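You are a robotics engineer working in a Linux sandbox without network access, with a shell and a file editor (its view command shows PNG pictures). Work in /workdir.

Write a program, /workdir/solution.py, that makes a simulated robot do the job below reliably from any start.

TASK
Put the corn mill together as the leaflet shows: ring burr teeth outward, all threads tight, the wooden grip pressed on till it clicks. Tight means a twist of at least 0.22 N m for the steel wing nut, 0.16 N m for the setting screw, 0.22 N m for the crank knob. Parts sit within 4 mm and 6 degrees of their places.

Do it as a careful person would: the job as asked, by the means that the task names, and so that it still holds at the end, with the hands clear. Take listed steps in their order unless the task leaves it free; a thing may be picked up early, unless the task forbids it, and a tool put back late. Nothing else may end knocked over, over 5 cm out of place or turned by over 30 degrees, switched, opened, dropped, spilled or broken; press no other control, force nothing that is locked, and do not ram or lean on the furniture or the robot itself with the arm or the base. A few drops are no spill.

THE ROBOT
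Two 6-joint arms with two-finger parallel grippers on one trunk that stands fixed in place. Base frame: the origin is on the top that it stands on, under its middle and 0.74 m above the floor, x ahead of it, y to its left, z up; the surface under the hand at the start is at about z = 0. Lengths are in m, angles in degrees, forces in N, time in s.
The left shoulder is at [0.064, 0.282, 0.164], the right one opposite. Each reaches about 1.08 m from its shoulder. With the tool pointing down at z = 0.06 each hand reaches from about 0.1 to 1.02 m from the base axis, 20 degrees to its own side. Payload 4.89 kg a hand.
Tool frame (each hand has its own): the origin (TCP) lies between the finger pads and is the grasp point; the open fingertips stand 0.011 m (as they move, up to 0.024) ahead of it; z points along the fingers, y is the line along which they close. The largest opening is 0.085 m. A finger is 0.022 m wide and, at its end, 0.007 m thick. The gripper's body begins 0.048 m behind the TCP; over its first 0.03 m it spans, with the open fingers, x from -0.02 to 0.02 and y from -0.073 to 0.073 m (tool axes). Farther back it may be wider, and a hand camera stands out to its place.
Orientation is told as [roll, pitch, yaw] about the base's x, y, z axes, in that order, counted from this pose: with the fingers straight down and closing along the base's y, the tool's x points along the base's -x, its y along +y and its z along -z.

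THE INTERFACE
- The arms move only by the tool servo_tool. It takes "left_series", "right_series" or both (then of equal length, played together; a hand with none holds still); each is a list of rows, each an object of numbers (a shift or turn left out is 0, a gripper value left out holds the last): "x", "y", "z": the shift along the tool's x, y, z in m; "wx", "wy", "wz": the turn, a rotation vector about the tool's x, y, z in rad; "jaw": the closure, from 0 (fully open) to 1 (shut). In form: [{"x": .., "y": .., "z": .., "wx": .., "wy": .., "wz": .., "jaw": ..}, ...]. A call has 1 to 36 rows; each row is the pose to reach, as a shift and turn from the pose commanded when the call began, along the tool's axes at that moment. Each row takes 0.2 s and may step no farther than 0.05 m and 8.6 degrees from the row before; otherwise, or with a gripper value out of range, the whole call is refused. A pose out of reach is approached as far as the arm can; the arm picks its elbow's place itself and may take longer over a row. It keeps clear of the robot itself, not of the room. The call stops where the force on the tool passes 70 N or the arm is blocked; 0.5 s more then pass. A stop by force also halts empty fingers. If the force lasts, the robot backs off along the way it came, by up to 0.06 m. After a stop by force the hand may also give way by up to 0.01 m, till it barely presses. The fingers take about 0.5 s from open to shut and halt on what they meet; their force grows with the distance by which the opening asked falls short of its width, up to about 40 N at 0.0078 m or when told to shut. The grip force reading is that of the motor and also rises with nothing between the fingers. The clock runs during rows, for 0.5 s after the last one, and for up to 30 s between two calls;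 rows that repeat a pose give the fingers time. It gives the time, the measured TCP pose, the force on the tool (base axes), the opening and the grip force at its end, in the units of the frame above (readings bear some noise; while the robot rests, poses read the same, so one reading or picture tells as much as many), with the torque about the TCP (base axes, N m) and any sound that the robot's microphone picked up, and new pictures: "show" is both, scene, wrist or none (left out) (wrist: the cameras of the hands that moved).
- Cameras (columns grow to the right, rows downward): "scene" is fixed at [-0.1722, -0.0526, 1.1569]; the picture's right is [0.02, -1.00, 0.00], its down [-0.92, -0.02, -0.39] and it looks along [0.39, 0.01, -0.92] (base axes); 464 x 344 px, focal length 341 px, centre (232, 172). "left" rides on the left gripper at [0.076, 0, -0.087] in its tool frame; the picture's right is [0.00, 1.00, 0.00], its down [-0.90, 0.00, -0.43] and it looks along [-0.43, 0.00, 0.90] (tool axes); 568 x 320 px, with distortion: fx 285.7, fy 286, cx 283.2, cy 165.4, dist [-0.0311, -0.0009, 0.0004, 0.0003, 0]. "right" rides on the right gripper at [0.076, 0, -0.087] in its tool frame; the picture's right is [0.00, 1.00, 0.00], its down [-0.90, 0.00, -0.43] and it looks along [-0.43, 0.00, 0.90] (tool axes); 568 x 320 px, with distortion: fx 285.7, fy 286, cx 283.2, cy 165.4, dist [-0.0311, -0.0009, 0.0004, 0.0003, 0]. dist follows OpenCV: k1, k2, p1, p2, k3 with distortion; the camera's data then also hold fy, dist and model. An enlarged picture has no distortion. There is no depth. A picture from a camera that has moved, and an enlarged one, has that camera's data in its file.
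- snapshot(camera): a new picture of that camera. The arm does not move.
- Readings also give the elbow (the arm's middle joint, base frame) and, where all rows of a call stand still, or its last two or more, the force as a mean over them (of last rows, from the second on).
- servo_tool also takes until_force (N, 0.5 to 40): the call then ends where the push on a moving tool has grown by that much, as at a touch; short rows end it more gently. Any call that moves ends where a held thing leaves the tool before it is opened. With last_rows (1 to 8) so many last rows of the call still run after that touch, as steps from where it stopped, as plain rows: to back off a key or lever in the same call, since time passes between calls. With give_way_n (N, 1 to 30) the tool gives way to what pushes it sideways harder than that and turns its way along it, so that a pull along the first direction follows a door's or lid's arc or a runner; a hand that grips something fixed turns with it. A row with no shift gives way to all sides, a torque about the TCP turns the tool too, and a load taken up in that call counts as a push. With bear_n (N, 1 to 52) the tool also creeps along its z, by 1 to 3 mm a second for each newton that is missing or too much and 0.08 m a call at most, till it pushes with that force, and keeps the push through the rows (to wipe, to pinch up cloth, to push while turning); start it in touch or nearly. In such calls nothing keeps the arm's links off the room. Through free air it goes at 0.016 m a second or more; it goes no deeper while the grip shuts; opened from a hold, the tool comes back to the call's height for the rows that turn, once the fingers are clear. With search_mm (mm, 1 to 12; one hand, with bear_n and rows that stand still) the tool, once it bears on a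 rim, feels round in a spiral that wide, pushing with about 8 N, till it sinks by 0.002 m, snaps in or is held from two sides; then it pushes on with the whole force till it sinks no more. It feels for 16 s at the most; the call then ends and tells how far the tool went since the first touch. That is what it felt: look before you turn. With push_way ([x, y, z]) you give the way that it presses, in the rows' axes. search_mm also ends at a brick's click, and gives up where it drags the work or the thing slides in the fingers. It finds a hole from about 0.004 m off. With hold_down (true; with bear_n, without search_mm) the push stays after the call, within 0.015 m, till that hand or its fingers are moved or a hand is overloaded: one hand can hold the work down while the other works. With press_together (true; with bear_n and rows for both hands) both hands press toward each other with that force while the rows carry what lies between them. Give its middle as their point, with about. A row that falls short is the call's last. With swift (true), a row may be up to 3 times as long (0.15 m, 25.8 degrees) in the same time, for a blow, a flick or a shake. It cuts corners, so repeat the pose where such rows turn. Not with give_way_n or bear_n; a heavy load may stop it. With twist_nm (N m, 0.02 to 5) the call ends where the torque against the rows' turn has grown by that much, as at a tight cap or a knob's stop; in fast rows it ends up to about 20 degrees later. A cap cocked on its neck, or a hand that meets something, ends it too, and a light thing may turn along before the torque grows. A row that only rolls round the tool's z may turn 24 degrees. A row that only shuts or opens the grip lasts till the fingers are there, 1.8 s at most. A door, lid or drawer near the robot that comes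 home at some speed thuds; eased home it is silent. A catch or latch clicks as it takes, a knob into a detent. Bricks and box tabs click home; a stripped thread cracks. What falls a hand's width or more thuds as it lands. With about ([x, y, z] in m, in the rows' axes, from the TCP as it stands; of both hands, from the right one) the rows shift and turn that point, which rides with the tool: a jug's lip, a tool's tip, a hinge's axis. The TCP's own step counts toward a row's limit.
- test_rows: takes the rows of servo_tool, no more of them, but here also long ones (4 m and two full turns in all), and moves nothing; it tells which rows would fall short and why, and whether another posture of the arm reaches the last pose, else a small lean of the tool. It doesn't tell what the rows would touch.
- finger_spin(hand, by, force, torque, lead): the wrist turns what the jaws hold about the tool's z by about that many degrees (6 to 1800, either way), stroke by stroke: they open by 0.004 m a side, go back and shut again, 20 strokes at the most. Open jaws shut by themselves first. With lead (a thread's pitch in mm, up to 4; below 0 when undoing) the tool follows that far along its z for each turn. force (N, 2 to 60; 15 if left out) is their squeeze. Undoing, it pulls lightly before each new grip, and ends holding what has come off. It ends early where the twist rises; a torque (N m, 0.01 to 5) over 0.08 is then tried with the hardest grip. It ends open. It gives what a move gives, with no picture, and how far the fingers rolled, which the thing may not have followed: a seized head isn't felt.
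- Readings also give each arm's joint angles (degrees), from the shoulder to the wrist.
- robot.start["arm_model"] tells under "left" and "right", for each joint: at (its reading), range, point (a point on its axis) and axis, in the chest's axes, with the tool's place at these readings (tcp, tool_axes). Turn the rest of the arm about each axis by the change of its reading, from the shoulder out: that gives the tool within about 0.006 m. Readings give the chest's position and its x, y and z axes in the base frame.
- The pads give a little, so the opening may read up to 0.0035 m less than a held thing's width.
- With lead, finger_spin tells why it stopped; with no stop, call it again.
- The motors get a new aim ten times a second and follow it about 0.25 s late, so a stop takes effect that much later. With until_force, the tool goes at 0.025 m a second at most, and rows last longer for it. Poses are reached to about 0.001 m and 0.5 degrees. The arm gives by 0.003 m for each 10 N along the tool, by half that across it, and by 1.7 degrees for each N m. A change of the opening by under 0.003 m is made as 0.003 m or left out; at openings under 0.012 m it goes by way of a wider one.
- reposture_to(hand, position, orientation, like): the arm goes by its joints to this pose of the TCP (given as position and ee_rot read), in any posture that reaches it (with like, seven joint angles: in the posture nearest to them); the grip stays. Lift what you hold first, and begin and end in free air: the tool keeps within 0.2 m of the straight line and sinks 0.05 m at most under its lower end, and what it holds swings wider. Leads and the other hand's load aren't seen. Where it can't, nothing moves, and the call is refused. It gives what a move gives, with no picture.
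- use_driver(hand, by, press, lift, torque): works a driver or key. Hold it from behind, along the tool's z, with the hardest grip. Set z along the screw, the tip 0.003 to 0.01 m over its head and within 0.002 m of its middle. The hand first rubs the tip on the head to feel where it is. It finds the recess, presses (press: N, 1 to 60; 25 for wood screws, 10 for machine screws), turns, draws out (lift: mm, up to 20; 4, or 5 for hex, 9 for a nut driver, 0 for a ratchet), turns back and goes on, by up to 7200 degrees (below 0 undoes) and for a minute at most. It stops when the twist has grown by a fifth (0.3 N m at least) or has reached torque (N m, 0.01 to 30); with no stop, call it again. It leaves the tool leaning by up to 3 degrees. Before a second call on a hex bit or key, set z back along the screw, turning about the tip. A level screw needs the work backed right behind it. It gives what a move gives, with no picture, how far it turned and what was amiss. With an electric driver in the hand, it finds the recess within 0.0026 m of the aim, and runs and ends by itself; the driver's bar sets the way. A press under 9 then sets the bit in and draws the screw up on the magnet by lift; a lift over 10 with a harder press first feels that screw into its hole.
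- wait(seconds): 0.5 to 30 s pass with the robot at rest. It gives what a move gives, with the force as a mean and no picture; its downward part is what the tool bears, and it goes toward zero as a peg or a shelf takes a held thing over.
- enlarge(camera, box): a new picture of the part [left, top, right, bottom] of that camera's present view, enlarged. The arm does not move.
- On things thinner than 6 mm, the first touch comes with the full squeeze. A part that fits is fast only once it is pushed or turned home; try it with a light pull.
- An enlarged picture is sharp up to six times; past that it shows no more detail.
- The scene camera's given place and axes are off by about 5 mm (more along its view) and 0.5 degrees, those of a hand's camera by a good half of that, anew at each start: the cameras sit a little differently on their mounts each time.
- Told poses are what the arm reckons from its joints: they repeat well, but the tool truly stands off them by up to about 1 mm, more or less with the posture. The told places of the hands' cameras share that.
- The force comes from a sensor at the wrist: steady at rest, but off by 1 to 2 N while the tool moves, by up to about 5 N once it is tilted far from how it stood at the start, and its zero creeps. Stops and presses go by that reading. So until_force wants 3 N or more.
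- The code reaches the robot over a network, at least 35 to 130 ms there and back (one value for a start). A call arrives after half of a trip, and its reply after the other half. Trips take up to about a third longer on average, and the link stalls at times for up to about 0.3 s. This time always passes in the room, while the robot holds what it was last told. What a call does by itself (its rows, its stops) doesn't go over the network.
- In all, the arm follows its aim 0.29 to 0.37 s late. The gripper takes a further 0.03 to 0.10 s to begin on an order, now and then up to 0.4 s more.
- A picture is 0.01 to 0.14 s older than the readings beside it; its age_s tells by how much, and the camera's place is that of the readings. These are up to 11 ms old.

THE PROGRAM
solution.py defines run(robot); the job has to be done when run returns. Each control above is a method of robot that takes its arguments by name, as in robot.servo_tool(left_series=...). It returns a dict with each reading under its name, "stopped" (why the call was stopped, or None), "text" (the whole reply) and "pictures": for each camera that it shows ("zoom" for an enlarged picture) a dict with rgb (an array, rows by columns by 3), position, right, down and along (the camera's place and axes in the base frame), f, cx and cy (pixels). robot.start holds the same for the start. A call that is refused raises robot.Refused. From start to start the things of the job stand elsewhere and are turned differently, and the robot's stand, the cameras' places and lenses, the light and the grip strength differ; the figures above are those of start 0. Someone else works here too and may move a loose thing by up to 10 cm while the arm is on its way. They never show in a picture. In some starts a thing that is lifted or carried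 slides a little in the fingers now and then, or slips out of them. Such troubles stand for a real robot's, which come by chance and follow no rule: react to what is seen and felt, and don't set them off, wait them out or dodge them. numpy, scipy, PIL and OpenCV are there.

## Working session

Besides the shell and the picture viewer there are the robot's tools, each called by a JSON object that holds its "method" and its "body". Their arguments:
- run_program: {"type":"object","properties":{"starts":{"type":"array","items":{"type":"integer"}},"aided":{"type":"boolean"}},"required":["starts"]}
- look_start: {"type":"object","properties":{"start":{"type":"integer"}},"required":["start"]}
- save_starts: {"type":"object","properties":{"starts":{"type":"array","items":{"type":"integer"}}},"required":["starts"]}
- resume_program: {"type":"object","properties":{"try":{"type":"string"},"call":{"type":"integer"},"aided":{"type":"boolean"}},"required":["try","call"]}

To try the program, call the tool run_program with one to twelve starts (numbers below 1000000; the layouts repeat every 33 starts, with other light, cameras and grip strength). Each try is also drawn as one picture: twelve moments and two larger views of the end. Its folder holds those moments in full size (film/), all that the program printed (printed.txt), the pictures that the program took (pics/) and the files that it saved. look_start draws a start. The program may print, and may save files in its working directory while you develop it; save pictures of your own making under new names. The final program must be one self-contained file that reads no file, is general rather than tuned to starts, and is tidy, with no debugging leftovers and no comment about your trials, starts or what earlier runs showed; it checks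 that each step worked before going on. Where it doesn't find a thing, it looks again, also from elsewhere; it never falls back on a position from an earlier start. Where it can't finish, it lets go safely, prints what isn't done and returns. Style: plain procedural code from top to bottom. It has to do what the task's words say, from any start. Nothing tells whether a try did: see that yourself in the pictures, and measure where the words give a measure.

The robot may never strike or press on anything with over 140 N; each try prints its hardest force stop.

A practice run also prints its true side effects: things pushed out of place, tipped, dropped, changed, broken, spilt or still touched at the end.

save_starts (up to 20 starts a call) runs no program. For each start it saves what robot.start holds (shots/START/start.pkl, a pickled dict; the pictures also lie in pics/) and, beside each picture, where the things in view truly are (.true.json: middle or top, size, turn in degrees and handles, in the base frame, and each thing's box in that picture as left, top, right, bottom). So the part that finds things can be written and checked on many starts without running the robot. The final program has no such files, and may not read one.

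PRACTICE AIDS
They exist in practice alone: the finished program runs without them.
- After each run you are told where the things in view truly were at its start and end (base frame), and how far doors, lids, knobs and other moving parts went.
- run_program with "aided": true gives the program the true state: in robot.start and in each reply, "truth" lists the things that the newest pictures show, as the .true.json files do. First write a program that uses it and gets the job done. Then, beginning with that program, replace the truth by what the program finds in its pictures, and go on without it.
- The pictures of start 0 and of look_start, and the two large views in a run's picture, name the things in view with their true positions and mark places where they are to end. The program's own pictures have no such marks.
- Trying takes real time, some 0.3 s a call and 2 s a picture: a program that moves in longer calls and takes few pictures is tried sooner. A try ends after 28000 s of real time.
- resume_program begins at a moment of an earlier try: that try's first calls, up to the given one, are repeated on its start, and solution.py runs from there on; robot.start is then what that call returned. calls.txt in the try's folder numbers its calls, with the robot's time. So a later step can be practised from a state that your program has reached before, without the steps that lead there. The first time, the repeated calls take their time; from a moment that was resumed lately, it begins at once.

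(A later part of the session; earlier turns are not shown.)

```bash
cd /workdir/dev; cat s3_arm.py
```

```text
# ---------------------------------------------------------------- the arms and the room they need

# robot, its newest readings, the cameras' mount errors, the poses of the things (things),
# what each hand holds with its pose in the tool's frame (held) and the parts on the mill (fitted)
state = {}

UPPER_ARM, FOREARM, WRIST_SIDE, WRIST_LINK, HAND_LENGTH = 0.425, 0.3922, 0.134, 0.0997, 0.242
JOINTS_LOW = np.array([-120, -80, 0, 15, -60, -150, -170])
JOINTS_HIGH = np.array([140, 90, 0, 155, 230, 150, 170])
WIDE_OPEN = 85 * MM
WALL = 0.505  # how far behind the mill's axis the wall stands
MAST = np.array([(0, 0, 0.05, 0.055), (0.045, 0, 0.085, 0.035), (-0.08, 0, 0.085, 0.04),
                 *[(-0.3 * up, -0.06 * up, 0.1 + up, 0.035) for up in np.arange(0.04, 0.7, 0.05)]])


def side_of(hand):
    return 1 if hand == "right" else -1


def other(hand):
    return "left" if hand == "right" else "right"


def arm_base(hand):
    return np.array([0.06, -0.42 * side_of(hand), 0.164])


def reading(hand, name):
    return np.array(state["readings"][f"{hand}_{name}"], float)


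def joints(hand):
    return reading(hand, "joint angles")


def opening_of(hand):
    return float(reading(hand, "grip_width"))


def tool_pose(hand):
    pose = shift(*reading(hand, "position"))
    pose[:3, :3] = Rotation.from_euler("xyz", reading(hand, "ee_rot"), degrees=True).as_matrix()
    return pose @ turn(Y, 180)


def arm_frames(hand, angles):
    """For rows of joint angles: the tool's poses, and balls (x, y, z, radius) that cover the arm."""
    pan, lift, _, elbow, pitch, bend, roll = np.radians(np.atleast_2d(angles)).T[..., None]
    side = side_of(hand)
    ahead, aside = np.cos(pan) * X + side * np.sin(pan) * Y, side * np.cos(pan) * Y - np.sin(pan) * X
    slopes = (lift, lift + elbow, lift + elbow - pitch + np.pi / 2, lift + elbow - pitch + np.pi)
    upper, fore, link, down = [ahead * np.sin(slope) + Z * np.cos(slope) for slope in slopes]
    base = arm_base(hand) + 0 * ahead
    middle = base + UPPER_ARM * upper
    wrist = middle + FOREARM * fore
    centre = wrist + WRIST_SIDE * aside + WRIST_LINK * link
    along = np.cos(bend) * aside + np.sin(bend) * down
    across = -np.cos(roll) * link - side * np.sin(roll) * np.cross(along, link)
    tool = np.tile(np.eye(4), (len(pan), 1, 1))
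    tool[:, :3] = np.stack([across, np.cross(along, across), along, centre + HAND_LENGTH * along], -1)
    balls = [(base - 0.12 * Z, 0.078), (base, 0.066), (base + 0.08 * aside, 0.062),
             (base + 0.15 * aside, 0.062),
             *[(base + 0.138 * aside + far * upper, 0.052) for far in np.arange(0.08, 0.4, 0.068)],
             *[(middle + far * aside, 0.062) for far in (0.15, 0.075, 0)],
             *[(middle + far * fore, 0.044) for far in np.arange(0.08, 0.36, 0.062)],
             *[(wrist + far * aside, 0.046) for far in (-0.015, 0.06)],
             *[(centre - far * link, 0.046) for far in (0.12, 0.065)],
             *[(centre + far * along, 0.044) for far in (-0.02, 0.03, 0.08)]]
    return tool, np.stack([np.column_stack([at, np.full(len(at), size)]) for at, size in balls], 1)


@lru_cache(maxsize=64)
def hand_balls(opening):
    """Balls that cover the gripper and its camera, in the tool's frame."""
    inner, tip = opening / MM / 2, fingertip(opening) / MM
    balls = [(0, 0, -130, 49), (0, 0, -106, 43), (79, 0, -99, 32), (50, 0, -128, 26)]
    for y in (-1, 1):
        balls += [(0, y * 18, -70, 24), (0, y * (inner + 13), tip - 54, 23), (0, y * 44, -78, 24)]
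        balls += [(x * (11 - size), y * (inner + size), tip - back, size) for x in (-1, 0, 1)
                  for back, size in ((3.6, 3.6), (10, 4), (18, 6), (29, 10))]
        balls += [(x, y * (inner + out), tip, 0) for x in (-11, 11) for out in (0, 7)]
    return np.array(balls) * MM


def postures(hand, pose):
    """The joint angles, within their ranges, that put the tool at pose."""
    side, along = side_of(hand), pose[:3, 2]
    centre = pose[:3, 3] - HAND_LENGTH * along - arm_base(hand)
    if length(centre[:2]) < WRIST_SIDE + 0.02:
        return []
    pan = np.arctan2(side * centre[1], centre[0]) - np.arcsin(WRIST_SIDE / length(centre[:2]))
    ahead, aside = np.cos(pan) * X + side * np.sin(pan) * Y, side * np.cos(pan) * Y - np.sin(pan) * X
    found = []
    for flip in (1, -1):
        slope = np.arctan2(flip * along @ ahead, flip * along[2]) - np.pi / 2
        link = ahead * np.sin(slope) + Z * np.cos(slope)
        wrist = centre - WRIST_LINK * link
        out, up = wrist @ ahead, wrist[2]
        cosine = (out ** 2 + up ** 2 - UPPER_ARM ** 2 - FOREARM ** 2) / (2 * UPPER_ARM * FOREARM)
        elbow = np.arccos(np.clip(cosine, -1, 1))
        lift = np.arctan2(out, up) - np.arctan2(FOREARM * np.sin(elbow), UPPER_ARM + FOREARM * cosine)
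        roll = side * np.arctan2(pose[:3, 0] @ np.cross(link, along), -pose[:3, 0] @ link)
        angles = np.degrees([pan, lift, 0, elbow, lift + elbow - slope + np.pi / 2,
                             flip * np.arccos(np.clip(along @ aside, -1, 1)), roll])
        angles[4] = wrap(angles[4] - 90) + 90
        if (angles >= JOINTS_LOW).all() and (angles <= JOINTS_HIGH).all():
            found.append(angles)
    return found


def ball_gaps(these, those):
    apart = length(these[..., :, None, :3] - those[..., None, :, :3])
    return (apart - these[..., :, None, 3] - those[..., None, :, 3]).min((-1, -2))


@lru_cache(maxsize=None)
def outline_of(name, spacing=8 * MM):
    return edge_points([{**solid, "rims": (1, 1)} for solid in shape_of(name)], X, spacing)[0]


SIZES = {kind: length(outline_of(kind)).max() for kind in SHAPES}


def room_around(balls, ignore=()):
    """For rows of balls, the least distance to the things that are not to be ignored."""
    room = np.full(balls.shape[:-1], 0.06)
    for name, pose in state["things"].items():
        near = length(balls[..., :3] - pose[:3, 3]) - balls[..., 3] < SIZES[kind_of(name)] + 0.06
        if name not in ignore and near.any():
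            shape = shape_of(name) + [tube(0, 100, 20.5)] * (name == "auger")
            room[near] = np.minimum(room[near], distance_to(balls[near][:, :3], shape, pose)
                                    - balls[near][:, 3])
    return room.min(-1)


def placed_balls(tools, balls):
    centres = np.einsum("nij,kj->nki", tools[:, :3, :3], balls[:, :3]) + tools[:, None, :3, 3]
    return np.dstack([centres, np.tile(balls[:, 3], (len(tools), 1))])


def all_balls(hand, angles, opening):
    tools, arm = arm_frames(hand, angles)
    return np.vstack([arm[0], placed_balls(tools, hand_balls(opening))[0]])


def load_balls(load):
    if load is None:
        return np.zeros((0, 4))
    points = apply(load[1], outline_of(load[0]))
    return np.column_stack([points, np.zeros(len(points))])


def clearance(hand, angles, opening, load=None, ignore=(), floor=0.0, far=None):
    """For rows of joint angles, the room left round the arm, its hand and its load.

    far is the posture in which the other arm is reckoned with, if not as it stands.
    """
    tools, arm = arm_frames(hand, angles)
    end = placed_balls(tools, np.vstack([hand_balls(opening), load_balls(load)]))
    moving = np.concatenate([arm[:, 2:], end], 1)
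    wrist_on = moving[:, 16:]
    body = [ball_gaps(wrist_on, arm[:, :12]), ball_gaps(end, arm[:, 12:17]), ball_gaps(moving, MAST)]
    if other(hand) not in ignore:
        far_tool, far_arm = arm_frames(other(hand), joints(other(hand)) if far is None else far)
        far_end = placed_balls(far_tool, np.vstack([hand_balls(opening_of(other(hand))),
                                                    load_balls(state["held"][other(hand)])[::4]]))
        body.append(ball_gaps(moving, np.vstack([far_arm[0], far_end[0]])) - 0.02)
    if "mill" in state["things"]:
        body.append((apply(inverse(state["things"]["mill"]), moving[..., :3])[..., 1] - moving[..., 3]).min(1) + WALL)
    # the links up to the wrist have no force sensor, so they keep farther from the things
    moving[:, :17, 3] += 0.028
    return np.min([np.min(body, 0) - 0.015, (moving[..., 2] - moving[..., 3]).min(1) - floor,
                   room_around(moving[:, 2:], ignore), 10 * room_around(moving[:, :2], ignore)], 0)


def between(start, goal, step=3.0):
    return np.linspace(start, goal, int(np.abs(goal - start).max() / step) + 2)


def shortened(hand, corners, is_clear):
    """A route with its corners moved or left out, so that the tool goes a short way and carries its load low."""
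    def cost(corners):
        angles = np.vstack([between(a, b, 10) for a, b in zip(corners, corners[1:])])
        places = arm_frames(hand, angles)[0][:, :3, 3]
        heights = places[1:, 2] if state["held"][hand] else 0.1
        return (np.sum(heights * length(np.diff(places, axis=0)) + 1e-4 * length(np.diff(angles, axis=0)))
                + 0.004 * len(corners))

    dice, least = np.random.default_rng(0), cost(corners)
    for _ in range(600 if state["held"][hand] else 60):
        first = dice.integers(len(corners) - 1)
        last = min(first + dice.integers(1, 4), len(corners) - 1)
        via = dice.dirichlet(np.full(last - first + 1, 0.5)) @ corners[first:last + 1]
        via = (via + dice.uniform() * dice.normal(0, [10, 10, 0, 10, 15, 15, 15])).clip(JOINTS_LOW, JOINTS_HIGH)
        piece = [corners[first], *[via] * (dice.uniform() < 0.9), corners[last]]
        changed = corners[:first] + piece + corners[last + 1:]
        if cost(changed) < 0.98 * least and all(map(is_clear, piece, piece[1:])):
            corners, least = changed, cost(changed)
    return corners


def route(hand, goal):
    """Joint angles that lead clear of everything from where the arm is to goal."""
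    start, opening, load = joints(hand), opening_of(hand), state["held"][hand]
    least = clearance(hand, [start, goal], opening, load).min()
    margin = min(0.025, least - 0.2 * abs(least) - MM)

    def is_clear(a, b):
        steps = between(a, b)
        wrists = arm_frames(hand, steps)[0] @ [0, 0, -HAND_LENGTH, 1]
        pans = np.radians(steps[:, 0])
        out = ((wrists[:, :2] - arm_base(hand)[:2])
               * np.column_stack([np.cos(pans), side_of(hand) * np.sin(pans)])).sum(1)
        return (out.min() > 0.06 and clearance(hand, steps[::5], opening, load).min() > margin
                and clearance(hand, steps, opening, load).min() > margin)

    if is_clear(start, goal):
        return [start, goal]
    dice = np.random.default_rng(0)
    trees = ([[start]], [[goal]])
    for attempt in range(900):
        spread = min(1.0, 0.15 + attempt / 80)
        via = start + (goal - start) * dice.uniform(size=7 if attempt % 2 else 1)
        if attempt > 100 and attempt % 3:
            smaller = min(trees, key=len)
            via, spread = smaller[dice.integers(len(smaller))][-1], 0.4
        if attempt == 400:
            margin = min(margin, 0.01)
        via = via + spread * dice.normal([0, -15, 0, -25, 0, 0, 0], [30, 20, 0, 25, 30, 25, 25])
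        via = via.clip(JOINTS_LOW, JOINTS_HIGH)
        if clearance(hand, via, opening, load)[0] < margin:
            continue
        reached = []
        for tree in trees:
            nearest = sorted(tree[1:], key=lambda path: length(path[-1] - via))[:2]
            path = next((path for path in [tree[0], *nearest] if is_clear(path[-1], via)), None)
            if path:
                tree.append(path + [via])
                reached.append(path)
        if len(reached) == 2:
            return shortened(hand, reached[0] + [via] + reached[1][::-1], is_clear)
    raise Trouble(f"the {hand} arm finds no clear way")


# ---------------------------------------------------------------- moving

def load_pose(hand):
    return tool_pose(hand) @ state["held"][hand][1]


def forget(name, pose):
    state["last seen"][name] = pose
    state["things"].pop(name, None)
    state["fitted"].discard(name)


def call(control, **arguments):
    """Calls one of the robot's controls, and checks that the hands still have their loads."""
    try:
        reply = getattr(state["robot"], control)(**arguments)
    except state["robot"].Refused as refusal:
        raise Trouble(str(refusal)) from None
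    state["readings"].update(reply)
    state["clicked"] |= any(f"heard: {sound}" in reply["text"] for sound in ("click", "snap"))
    for hand, load in state["held"].items():
        if load and (opening_of(hand) < 1.5 * MM or "left the tool" in reply["text"]):
            forget(load[0], load_pose(hand))
            state["held"][hand] = None
            state["aims"][hand] = tool_pose(hand)
            raise Trouble(f"the {load[0]} has slipped out of the fingers")
    return reply


def aim(hand):
    """The pose that the tool was last told to take."""
    return state["aims"][hand]


def servo(hand, poses, openings=(), **options):
    """One call with a row for each pose; openings (m) go with the first rows."""
    rows = [dict(zip(("x", "y", "z", "wx", "wy", "wz"), to_steps(inverse(aim(hand)) @ pose).tolist()))
            for pose in poses]
    for row, opening in zip(rows, openings):
        row["jaw"] = float(np.clip(1 - opening / WIDE_OPEN, 0, 1))
    reply = call("servo_tool", **{hand + "_series": rows}, **options)
    reply["short"] = bool(reply["stopped"]) or "out of reach" in reply["text"]
    state["aims"][hand] = tool_pose(hand) if reply["short"] or "bear_n" in options else poses[-1]
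    return reply


def swing(hand, angles):
    """Moves the arm a short way by its joints, as it must where its wrist is nearly straight."""
    pose = arm_frames(hand, angles)[0][0]
    turns = Rotation.from_matrix((pose @ turn(Y, 180))[:3, :3]).as_euler("xyz", degrees=True)
    reply = call("reposture_to", hand=hand, position=pose[:3, 3].tolist(), orientation=turns.tolist(),
                 like=angles.tolist())
    reply["short"] = bool(reply["stopped"])
    state["aims"][hand] = tool_pose(hand) if reply["short"] else pose
    return reply


def hanging_posture(hand, pose):
    """The posture for a level tool in which the hand hangs under the forearm."""
    return min(postures(hand, pose), key=lambda angles: abs(angles[1] + angles[3] - angles[4] - 90))


def turned_about(pose, point, axis, degrees):
    return shift(*point) @ turn(axis, degrees) @ shift(*-point) @ pose


def levelled(pose, pivot):
    return turned_about(pose, pivot, unit(np.cross(Z, pose[:3, 2])), np.degrees(np.arcsin(pose[2, 2])))


def with_wrist_bent(hand, pose, pivot, bend):
    """The level pose, swung round pivot till the wrist is bent by bend (degrees)."""
    return turned_about(pose, pivot, Z, side_of(hand) * (bend - hanging_posture(hand, pose)[5]))


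def set_jaws(hand, opening):
    servo(hand, [aim(hand)] * 3, [opening])


def follow(hand, poses, **options):
    """Plays poses as rows, in as few calls as can be, till one falls short."""
    batch = []
    for index, pose in enumerate(poses):
        batch.append(pose)
        if index == len(poses) - 1 or len(batch) == 35 or gap(aim(hand), pose)[1] > 150:
            reply = servo(hand, batch + [pose], **options)
            batch = []
            if reply["short"]:
                break
    return reply


def blend(start, goal, share):
    return start @ from_steps(share * to_steps(inverse(start) @ goal))


def probe(hand, goal, force, speed=0.024):
    """Moves the tool along a straight line till it meets force (N); tells how far from goal it ends."""
    for _ in range(3):
        far, angle = gap(aim(hand), goal)
        shares = np.linspace(0, 1, int(max(far / (0.2 * speed), angle / 4)) + 2)[1:]
        reply = follow(hand, [blend(aim(hand), goal, share) for share in shares], until_force=force)
        if reply["stopped"] or not reply["short"] or abs(joints(hand)[5]) > 3:
            break
        pivot = aim(hand)[:3, 3]
        bend = np.sign(hanging_posture(hand, levelled(goal, goal[:3, 3]))[5])
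        swing(hand, hanging_posture(hand, with_wrist_bent(hand, levelled(aim(hand), pivot), pivot, bend)))
    return gap(aim(hand), goal)[0]


def glide(hand, goal, force=10):
    """Moves the tool along a straight line that is meant to be free."""
    if probe(hand, goal, force) > 2 * MM:
        raise Trouble(f"the {hand} hand has met something")


def settle(hand, goal, way=None):
    """Moves the tool to goal, and to and fro there to average out the arm's error."""
    way = goal[:3, 2] if way is None else way
    for count, back in enumerate((2 * MM, 0, 2 * MM, 0)):
        glide(hand, shift(*(-back * way)) @ goal)
        state["aims"][hand] = blend(aim(hand), tool_pose(hand), 1 / (count + 1.3))


def sweep(hand, angles):
    """Leads the tool along the path of these closely spaced joint angles, easing in and out."""
    pace = 0.7 if state["held"][hand] else 1.0
    tools = arm_frames(hand, angles)[0]
    turns = Rotation.from_matrix(tools[1:, :3, :3] @ tools[:-1, :3, :3].transpose(0, 2, 1))
    effort = np.max([length(np.diff(tools[:, :3, 3], axis=0)) / (0.042 * pace),
                     np.degrees(turns.magnitude()) / 7.5, np.abs(np.diff(angles, axis=0)).max(1) / 10], 0)
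    progress = np.r_[0, np.cumsum(effort)]
    weights = np.r_[0.3, 0.7, np.ones(max(0, int(progress[-1]) - 1)), 0.7, 0.3]
    marks = np.cumsum(weights) / weights.sum() * progress[-1]
    steps = np.column_stack([np.interp(marks, progress, column) for column in angles.T])
    return follow(hand, list(arm_frames(hand, steps)[0]))


def stretches(corners):
    """The route in pieces, cut where the wrist comes near its straight position or leaves it."""
    for a, b in zip(corners, corners[1:]):
        angles = between(a, b, 0.5)
        cuts = np.unique(np.r_[0, np.flatnonzero(np.diff(np.abs(angles[:, 5]) < 6)), len(angles) - 1])
        yield from (angles[first:last + 1] for first, last in zip(cuts, cuts[1:]))


def travel(hand, goal):
    """Moves the arm to the joint angles goal along a clear route."""
    for _ in range(3):
        if np.abs(joints(hand) - goal).max() < 0.6:
            return
        for angles in stretches(route(hand, goal)):
            reply = swing(hand, angles[-1]) if abs(angles[:, 5].mean()) < 6 else sweep(hand, angles)
            if reply["stopped"]:
                raise Trouble(reply["stopped"])
            if reply["short"]:
                break
        else:
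            return
    raise Trouble(f"the {hand} arm falls short of its goal")


def effort_to(hand, angles):
    """How far the joints have to turn; a wrist bent backward counts as far."""
    return length((angles - joints(hand)) * [1, 1, 0, 1, 0.6, 0.6, 0.4]) + 250 * (angles[5] < -30)


def has_room(hand, pose, margin):
    """The postures in which the arm has room with its tool at pose."""
    return [angles for angles in postures(hand, pose)
            if clearance(hand, angles, opening_of(hand), state["held"][hand])[0] > margin]


def go_to(hand, *poses, margin=4 * MM, like=None):
    """Moves the tool to the nearest of these poses that has room, in a posture like the one given, if any."""
    poses = [levelled(pose, pose[:3, 3]) if abs(pose[2, 2]) < 0.02 else pose for pose in poses]
    if not any(has_room(hand, pose, margin) for pose in poses) and opening_of(other(hand)) > 0.08:
        park(other(hand))
    options = [angles for pose in poses for angles in has_room(hand, pose, margin)]
    if not options:
        raise Trouble(f"the {hand} arm has no room where it has to go")
    travel(hand, min(options, key=lambda angles: effort_to(hand, angles) if like is None else length(angles - like)))


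def rest_of(hand):
    """The posture that has the arm raised and swung as far outward as its shoulder has room."""
    rests = np.array([[pan, -20, 0, 85, 65, 90, 0] for pan in np.arange(25, -46, -5.0)])
    free = clearance(hand, rests, WIDE_OPEN, ignore=HANDS) > 0.012
    return rests[max(0, np.argmin(np.r_[free, False]) - 1)]


def park(hand):
    travel(hand, rest_of(hand))


# ---------------------------------------------------------------- looking

CAMERA = frame([0.076, 0, -0.087], [-0.431, 0, 0.902], Y)
SIGHT = unit([-0.29, 0, 0.957])


def picture(hand, target, radius):
    """An enlarged picture of what lies within radius of the point target."""
    local = apply(inverse(tool_pose(hand) @ CAMERA), target)
    lens = state["lenses"][hand]
    size = np.array(lens["rgb"].shape[1::-1])
    half = size * np.clip(lens["f"] * radius / local[2] / size[1], 1 / 12, 1 / 2)
    middle = np.clip(lens["f"] * local[:2] / local[2] + [lens["cx"], lens["cy"]], half, size - half)
    corners = [int(round(value)) for value in np.r_[middle - half, middle + half]]
    shot = call("enlarge", camera=hand, box=corners)["pictures"]["zoom"]
    return {"rgb": shot["rgb"], "told": frame(shot["position"], shot["along"], shot["right"]),
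            "f": shot["f"], "centre": np.array([shot["cx"], shot["cy"]]) - 0.5,
            "mount": state["mounts"][hand], "maps": {},
            "robot": np.vstack([MAST, *[arm_frames(each, joints(each))[1][0] for each in HANDS]]),
            "fingers": [(finger_shape(opening_of(each)), tool_pose(each)) for each in HANDS]}


def sighting_pose(eye, target, up):
    """The tool's pose that has its camera at eye, looking at target, on the side up of the hand."""
    return frame(eye, np.subtract(target, eye), up) @ inverse(frame(CAMERA[:3, 3], SIGHT, X))


def begin(robot):
    warnings.filterwarnings("ignore")
    state.update(robot=robot, readings=dict(robot.start), lenses=robot.start["pictures"], things={}, fitted=set(),
                 held=dict.fromkeys(HANDS), mounts={hand: {"error": np.eye(4)} for hand in HANDS})
    state.update({"last seen": {}, "failed holds": [], "used pinches": [], "clicked": False})
    state["aims"] = {hand: tool_pose(hand) for hand in HANDS}
```

```bash
cd /workdir/dev; cat s6_hand.py
```

```text
# ---------------------------------------------------------------- holds

def grasp(width, tips, z_axis, x_axis, spare=20):
    """A hold across width (mm), with the middle of the fingertips at tips (mm) in the part's frame."""
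    pose = frame(np.multiply(tips, MM), z_axis, x_axis) @ shift(z=-fingertip(width * MM))
    return {"pose": pose, "width": width * MM, "opening": (width + spare) * MM, "cost": 0}


def turned(holds, angles):
    """The holds, turned about the part's z."""
    return [{**hold, "pose": turn(Z, angle) @ hold["pose"]} for hold in holds for angle in angles]


def either_way(holds):
    """The holds with the camera on either side."""
    return [{**hold, "pose": hold["pose"] @ turn(Z, angle)} for hold in holds for angle in (0, 180)]


def tilted(holds, angles):
    """The holds, tilted along the pads so that the fingertips' lower corners stay as high as before."""
    found = []
    for hold, angle in product(holds, angles):
        corner = shift(x=-np.sign(angle) * 11 * MM, z=fingertip(hold["width"]))
        inward = shift(x=np.clip(angle / 45, -1, 1) * 11 * MM)
        found.append({**hold, "pose": hold["pose"] @ inward @ corner @ turn(Y, angle) @ inverse(corner)})
    return found


def all_round(name, holds):
    """The holds in every turn that is the same to the part."""
    return turned(holds, range(0, 360, PERIOD[kind_of(name)] or 30))


SLANTS = (0, 12, -12, 22, -22)
# how a part that rests as usual is held when it is put on
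HOLDS = {
    "ring": either_way(tilted([grasp(21, (0, 35.2, 4.0), -Z, X, 16)], SLANTS)),
    "auger": turned([grasp(40, (-15, 0, 50), -X, Z)], [9, -11, 29]),
    "hub": tilted([grasp(30, (0, 0, 9.2), -Z, X)], SLANTS),
    "yoke": tilted([grasp(28, (0, 0, 1.5), -Z, Y)], SLANTS),
    "nut": tilted([grasp(34, (0, 0, 5), -Z, Y, 16)], (0, -20, 20, -40, 40)),
    "screw": tilted([grasp(40, (0, 0, 5), -Z, Y, 16)], (0, -20, 20, -40, 40)),
    "crank": [grasp(16, (-30, 0, 1.5), -Z, X),
              *tilted([{**grasp(16, (-30, 0, 1.5), -Z, -X), "cost": 1000}], (0, -15))],
    "knob": either_way(tilted([grasp(32.5, (3.1, 0, 5), -Z, Y)], SLANTS)),
    "grip": (tilted([grasp(29, (-12, 0, 42), -X, Z)], (-20, -35))
             + tilted([grasp(29, (-12, 0, 42), -X, -Z)], [55])),
    "hopper": either_way([grasp(3.8, (0, 58, 78.5), -Z, X)]),
}
# where else a part can be pinched: the width and the middle (mm), and the line along which the fingers close
ACROSS = [apply(turn(Z, angle), Y) for angle in (0, 25, -25, 60, -60, 90)]
PINCHES = {
    "ring": [(21, (0, 35.2, 7), Y), (21, (0, 35.2, 2), Y), (9, (0, 38, 4.5), Z)],
    "auger": [(40, (0, 0, z), line) for z in (25, 45, 65) for line in ACROSS[:3]],
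    "hub": [(30, (0, 0, 20), Y), (7.2, (0, 37, 3.6), Z), (7.2, (0, 39, 3.6), Z + 0.5 * Y)],
    "yoke": [*[(28, (0, y, z), X) for y in (0, 28, 52) for z in (1, 6.5)],
             (7.5, (0, 35, 3.75), Z), (22, (0, 0, 14), Y)],
    "nut": [*[(34, (0, 0, 12.5), X + slant * Y) for slant in (0, 0.3, -0.3)],
            *[(14, (0, 0, 5), line) for line in ACROSS[:3]]],
    "screw": [*[(40, (0, 0, 15), X + slant * Y) for slant in (0, 0.3, -0.3)],
              *[(7, (0, 0, -14), line) for line in ACROSS]],
    "crank": [*[(16, (x, 0, 6), Y) for x in (-30, -50, -68)], (10, (-45, 0, 7), Z),
              *[(32, (0, 0, 7), line) for line in ACROSS[:3]], *[(10, (-95, 0, 35), line) for line in ACROSS]],
    "knob": [(32.5, (3.1, 0, 13), X), (35.2, (-6.3, 0, 11), Y), (35.2, (-6.3, 0, 15), Y)],
    "grip": [(29, (0, 0, z), Y) for z in (20, 36, 54)],
    "hopper": [(3.8, (0, 58, 85), Y), (45, (0, 0, 6), Y)],
}


def hand_for(name):
    return "left" if name in ("crank", "knob", "grip", "hopper") else "right"


def lowest(balls, ups):
    """How far balls reach down, for each of these ways up."""
    return (balls[:, :3] @ np.atleast_2d(ups).T - balls[:, 3:]).min(0)


def hand_at(pose, opening):
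    return placed_balls(pose[None], hand_balls(opening))[0]


def spare_holds(name):
    """Holds for a part as it lies now: each of its pinches from all sides, as deep as there is room."""
    kind, pose, holds = kind_of(name), state["things"][name], []
    floor = apply(pose, outline_of(name, 2 * MM))[:, 2].min()
    floor *= floor > 2 * MM
    for (width, middle, line), spin, angle in product(PINCHES[kind], range(0, 360, PERIOD[kind] or 30),
                                                      range(-60, 61, 15)):
        across = apply(turn(Z, spin), unit(line))
        centred = (frame(apply(turn(Z, spin), middle) * MM, across, -pose[2, :3] + 1e-3 * X)
                   @ frame((0, 0, 0), X, Y) @ turn(Y, angle))
        if (pose @ centred)[2, 2] > -0.4:
            continue
        for aside in {0, np.sign(angle) * 7 * MM}:
            tool = centred @ shift(x=aside, z=-fingertip(width * MM))
            room = (lowest(hand_at(pose @ tool, width * MM), Z)[0] - floor) / -(pose @ tool)[2, 2]
            for depth in np.arange(min(room - 0.3 * MM, 10 * MM), 2 * MM, -2 * MM):
                balls = np.vstack([hand_at(tool @ shift(z=depth), (width + more) * MM) for more in (5, 14)])
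                if (distance_to(balls[:, :3], SHAPES[kind], np.eye(4)) > balls[:, 3]).all():
                    holds.append({"pose": tool @ shift(z=depth), "width": width * MM, "opening": (width + 14) * MM,
                                  "cost": 250 - 15000 * depth + 5000 * abs(aside) + 300 * abs(across @ pose[2, :3])})
                    break
    return either_way(holds)


def as_held(name, hold):
    """A part's pose in the tool's frame; the hub burr, pinched askew by its faces, comes to lie flat on the pads."""
    tool = hold["pose"]
    if name == "hub" and abs(tool[2, 1]) > 0.5:
        tool = turned_about(tool, apply(tool, 0.018 * Z), tool[:3, 0], np.degrees(np.arctan(tool[2, 2] / tool[2, 1])))
    return inverse(tool)


@lru_cache(maxsize=None)
def ways_to_set_down(kind):
    """Ways up from which a part settles to rest; how far each leaves it from the usual one or lets it tip;
    and how far the part reaches down in each."""
    points, ups, costs = outline_of(kind, 2 * MM), [], []
    falls = np.array([0, 10, 20, 35, 45] + [60, 70] * (kind in ("yoke", "crank")))
    for (tilt, toward), spin, way in product(WAYS_UP[kind] + [(180, 0)] * (kind == "ring"),
                                             range(0, 360, PERIOD[kind] if PERIOD[kind] > 90 else 15),
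                                             range(0, 360, 45)):
        leaning = apply(turn(Z, toward + spin) @ turn(Y, tilt) @ turn(Z, way),
                        np.outer(np.sin(np.radians(falls)), X) + np.outer(np.cos(np.radians(falls)), Z))
        heights = -((points - points.mean(0)) @ leaning.T).min(0)
        count = max(1, np.cumprod(np.diff(heights) > 0).sum())
        ups += list(leaning[:count])
        costs += list(10 * abs(tilt - WAYS_UP[kind][0][0]) + 15 * falls[:count])
    return np.array(ups), np.array(costs), (points @ np.transpose(ups)).min(0)


def best_way_up(name, tool, width):
    """The best way up in which a tool, at this pose in a part's frame, can set it down; and how bad that is."""
    ups, costs, foot = ways_to_set_down(kind_of(name))
    balls = np.vstack([hand_at(tool, width + more) for more in (0, 14 * MM)]) * [1, 1, 1, 1.15]
    steepness = -ups @ tool[:3, 2]
    finger_under, hand_too_low = np.abs(ups @ tool[:3, 1]), (foot - MM - lowest(balls, ups)).clip(0)
    costs = costs + 300 * (1 - steepness) + 5000 * (steepness < 0.48) + 400 * finger_under + 1e6 * hand_too_low
    return ups[costs.argmin()], costs.min()


def way_to_take(name, hand, holds, suits=None):
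    """The handiest hold that suits and that the hand has room for, with the posture before it; or None."""
    at, far, found = state["things"][name], rest_of(other(hand)), []
    middle = middle_of(name, at)[0]

    def awkwardness(hold):
        pose = at @ hold["pose"]
        return hold["cost"] + 300 * length(pose[:2, 2]) + 3000 * length((apply(pose, 0.015 * Z) - middle)[:2])

    for hold in sorted(holds, key=awkwardness):
        pose = at @ hold["pose"]
        balls = hand_at(pose, hold["opening"])
        if found and awkwardness(hold) + 100 > min(way["cost"] for way in found):
            break
        if (pose[2, 2] > -0.4 or lowest(balls, Z) < -0.5 * MM or room_around(balls[None], [name]) < 1.5 * MM
                or any(np.less(gap(pose, failed), (4 * MM, 5)).all() for failed in state["failed holds"])):
            continue
        for angles, above in product(postures(hand, pose), postures(hand, pose @ shift(z=-0.06))):
            if np.abs(above - angles).max() < 30:
                room = min(*clearance(hand, between(angles, above, 5), hold["opening"], None, [name], -0.02, far),
                           *clearance(hand, above, WIDE_OPEN, far=far))
                if room > 1.5 * MM and (suits is None or suits(hold)):
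                    cost = awkwardness(hold) + effort_to(hand, angles) + 20000 * max(0.015 - room, 0)
                    found.append({**hold, "cost": cost, "above": above})
    return min(found, key=lambda way: way["cost"], default=None)


# ---------------------------------------------------------------- taking things and putting them down

def look_closely(name, hand):
    """Fits a thing on the table to a picture from close by; tells whether it is still as it was."""
    before, kind = state["things"][name], kind_of(name)
    middle, radius = middle_of(name, before)
    starts = [before] + [before @ shift(z=71.1 * MM) @ turn(Y, 180) @ turn(Z, 180)] * (kind == "grip")
    play = play_on_table(before, 5, 8 if PERIOD[kind] or abs(before[2, 2]) < 0.95 else 0, 0.2, 0.3)
    views = [picture(hand, middle, radius + 0.015)]
    pose, share = max([best_fit(views, shape_of(name), starts, play, others_than(name, before), reach)
                       for reach in (4.0, 1.5)], key=lambda match: match[1])
    log('close', name, mm(inverse(before) @ pose), round(share, 2), joints(hand))
    state["things"][name] = pose
    if share < (0.4 if kind in ("nut", "knob", "auger") else 0.52):
        forget(name, before)
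    return name in state["things"] and gap(before, pose)[0] < 8 * MM


def take(name, hand, way):
    """Tries to pick a thing up from the table; tells whether the hand has it."""
    clear_for(hand)
    travel(hand, way["above"])
    if not look_closely(name, hand):
        return False
    goal = state["things"][name] @ way["pose"]
    set_jaws(hand, way["opening"])
    settle(hand, goal @ shift(z=-0.035))
    if probe(hand, goal, 6, 0.02) < 2 * MM:
        set_jaws(hand, way["width"] - 8 * MM)
    log('closed', name, hand, opening_of(hand), way["width"], mm(inverse(goal) @ tool_pose(hand)), reading(hand, 'force'), 'tool', goal[:3, 2].round(2))
    forget(name, state["things"][name])
    if abs(opening_of(hand) - way["width"] + 0.5 * MM) < 3 * MM:
        state["held"][hand] = (name, as_held(name, way))
        set_jaws(hand, 0)
    else:
        state["failed holds"].append(goal)
        set_jaws(hand, way["opening"])
    outward = (goal[:3, 3] - arm_base(hand)) * [1, 1, 0]
    by_shoulder = name == "hopper" and length(outward) < 0.28
    glide(hand, shift(*0.01 * Z + 0.025 * by_shoulder * unit(outward)) @ goal @ shift(z=-0.04), 20)
    return bool(state["held"][hand])


def let_go(hand, spare=14 * MM):
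    name, in_hand = state["held"][hand]
    state["things"][name] = tool_pose(hand) @ in_hand
    state["held"][hand] = None
    set_jaws(hand, opening_of(hand) + spare)


def set_down(hand, drop):
    """Lowers the load, by drop at the most, till it touches; then lets go."""
    probe(hand, shift(z=-drop) @ aim(hand), 5, 0.012)
    log('set down', state["held"][hand][0], load_pose(hand)[:3, 3], apply(load_pose(hand), outline_of(state["held"][hand][0]))[:, 2].min().round(4), reading(hand, 'force'))
    let_go(hand)
    glide(hand, aim(hand) @ shift(z=-0.05))


# the room that the work takes at the two ends of the mill, in its frame
WORK_SPACE = {"right": [box(-140, 50, -90, 90, 0, 95), box(-85, 50, -120, 120, 0, 450)],
              "left": [box(-140, 50, -75, 75, -330, -100), box(-85, 50, -120, 120, -520, -100)]}


def free_places(name, pose):
    """Places on the table for a thing that rests as at pose, the best first."""
    mill, side = state["things"]["mill"], -side_of(hand_for(name))
    places = np.array([(x, side * y, 0) for x in np.arange(0.16, 0.61, 0.02) for y in np.arange(-0.1, 0.5, 0.02)])
    middle, radius = middle_of(name, pose)
    balls = np.stack([np.column_stack([places + height * Z, np.full(len(places), radius)])
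                      for height in (0.01, 0.12)], 1)
    room = np.min([room_around(balls, [name]), length(places[:, :2]) - radius - 0.14,
                   0.55 - radius - np.abs(places[:, 1] - mill[1, 3]),
                   *[length(places[:, :2] - arm_base(hand)[:2]) - radius - 0.21 for hand in HANDS],
                   *[distance_to(places + 0.1 * Z, boxes[:1 + (middle[2] > 0.025)], mill) - radius + 0.03
                     for boxes in WORK_SPACE.values()]], 0)
    return places[np.argsort(0.05 * length(places - (0.4, side * 0.2, 0)) - room)][:25]


def put_aside(hand, up):
    """Puts the load down in the open, this way up in its own frame, turned as is handy."""
    name, in_hand = state["held"][hand]
    rest = resting(kind_of(name), np.degrees(np.arccos(np.clip(up[2], -1, 1))), heading(up))
    rest = shift(*-middle_of(name, rest)[0][:2]) @ rest
    times_moved = sum(each == name for each, _ in state["used pinches"])
    rest = turn(Z, 50 * times_moved - 90 * side_of(hand_for(name)) - heading(rest[:3, 2])) @ rest
    for place, yaw in product(free_places(name, rest), (0, 45, -45, 90, -90, 135, -135, 180)):
        goal = shift(*place) @ turn(Z, yaw) @ rest @ inverse(in_hand)
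        for angles, above in product(postures(hand, goal), has_room(hand, shift(z=0.03) @ goal, 0.02)):
            if above[5] > 20 and np.abs(above - angles).max() < 20 and postures(hand, goal @ shift(z=-0.05)) and (
                    clearance(hand, angles, WIDE_OPEN, floor=-0.03)[0] > 0.01):
                travel(hand, above)
                return set_down(hand, 0.05)
    raise Trouble(f"there is no room for the {name}")


def ways_to_push(name):
    """Where shut fingertips can begin to push a part over the table, and the push; the most promising first."""
    balls, options = load_balls((name, state["things"][name])), []
    foot = np.r_[balls[:, :2].mean(0), max(balls[:, 2].min(), 0)]
    overhead = np.array([(*(foot + height * Z), 0.04) for height in (0.06, 0.12)])
    for yaw, far in product(range(0, 360, 15), (0.06, 0.03)):
        way = apply(turn(Z, yaw), X)
        pushes = np.outer(np.linspace(0, far, 6), np.r_[way, 0])[:, None]
        rooms = room_around(balls + pushes, [name])
        if rooms.min() < min(rooms[0], 3 * MM) - MM:
            continue
        worth = rooms[-1] + room_around(overhead + pushes[-1:], [name])[0]
        behind = foot + way * (((balls[:, :3] - foot) @ way).min() - 0.013)
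        for (lean, toward), spin in product([(0, 0), *product((20, 40), range(0, 360, 45))], (90, -90, 0, 180)):
            tool = turn(apply(turn(Z, toward), X), lean) @ turn(Z, yaw + spin) @ turn(X, 180) @ shift(z=-fingertip(0))
            tool = shift(*behind) @ shift(z=1.5 * MM - lowest(hand_at(tool, 0), Z)[0]) @ tool
            options.append((0.0003 * lean + 0.01 * (spin % 180 == 0) - worth, tool, (far + 5 * MM) * way))
    return [option[1:] for option in sorted(options, key=lambda option: option[0])]


def push_out(name):
    """Pushes a part that lies too close to something to be pinched toward the open; tells whether it could."""
    rests = {hand: rest_of(other(hand)) for hand in HANDS}
    for (tool, push), hand in product(ways_to_push(name), hands_near(state["things"][name][:3, 3])):
        above, end = tool @ shift(z=-0.05), shift(*push) @ tool
        for path in product(*[postures(hand, pose) for pose in (above, tool, end)]):
            if np.ptp(path, axis=0).max() < 30 and all(
                    clearance(hand, between(*leg), 0, None, ignore, -0.02, rests[hand]).min() > 1.5 * MM
                    for leg, ignore in ((path[:2], ()), (path[1:], [name]))):
                log('push out', name, hand, push.round(3), tool[:3, 2].round(2))
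                park(other(hand))
                set_jaws(hand, 0)
                travel(hand, path[0])
                glide(hand, tool, 5)
                forget(name, shift(*push) @ state["things"][name])
                probe(hand, end, 8)
                glide(hand, shift(*-5 * MM * unit(push)) @ aim(hand) @ shift(z=-0.05))
                look_for(name)
                return True
    return False


def way_to_move(name):
    """The hand and the hold by which a part is best moved, with the way up to set it down in; or None."""
    holds = spare_holds(name)
    for hold in holds:
        hold["up"], cost = best_way_up(name, inverse(as_held(name, hold)), hold["width"])
        hold["cost"] += cost + 300 * state["used pinches"].count((name, hold["width"]))
    ways = [(hand, way) for hand in HANDS for way in [way_to_take(name, hand, holds)] if way]
    return min(ways, key=lambda each: each[1]["cost"], default=None)


def loose_parts():
    return [name for name in SEATS if name in state["things"] and name not in state["fitted"]]


def hindrance_to(name):
    """The loose part, if there is one that can be moved, which keeps the hands from this one."""
    things = state["things"]
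    for each in loose_parts():
        if 0 < length(things[each][:3, 3] - things[name][:3, 3]) < 0.2:
            pose = things.pop(each)
            freed = way_to_move(name)
            things[each] = pose
            if freed and way_to_move(each):
                return each


def move_aside(name):
    """Moves a part into the open and toward its usual way up, or makes way for that; tells whether it could."""
    for _ in range(5):
        if name not in state["things"]:
            look_for(name)
        hand, way = way_to_move(name) or (None, None)
        if not way:
            hindrance = hindrance_to(name)
            return move_aside(hindrance) if hindrance else push_out(name)
        log('aside', name, hand, 'up', state['things'][name][2, :3].round(2), 'to', way["up"].round(2), round(way["cost"]))
        if take(name, hand, way):
            put_aside(hand, way["up"])
            state["used pinches"].append((name, way["width"]))
            if all(abs(np.degrees(np.arccos(way["up"][2])) - tilt) > 2 for tilt, _ in WAYS_UP[kind_of(name)]):
                forget(name, state["things"][name])
                look_for(name)
            return True
    return False


def lies_on(upper, lower):
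    """Whether one loose part lies on or in another."""
    above, below = [apply(state["things"][name], outline_of(name)) for name in (upper, lower)]
    outline = cv2.convexHull(below[:, :2].astype(np.float32))
    return above[:, 2].mean() > below[:, 2].mean() and any(
        cv2.pointPolygonTest(outline, point, False) > 0 for point in above[:, :2].tolist())


def clear_way(name):
    """Moves aside the other loose parts that lie on this one, or where it and its hand have to go."""
    for each in 2 * loose_parts():
        if each in state["things"] and each != name:
            points = apply(state["things"][each], outline_of(each))
            under_shoulder = any((length(points[points[:, 2] > 0.07] - arm_base(hand)) < 0.26).any() for hand in HANDS)
            if name in state["things"] and lies_on(each, name):
                forget(each, state["things"][each])
                move_aside(each)
            elif under_shoulder or distance_to(points, WORK_SPACE[hand_for(name)], state["things"]["mill"]).min() < 0:
                move_aside(each)
```

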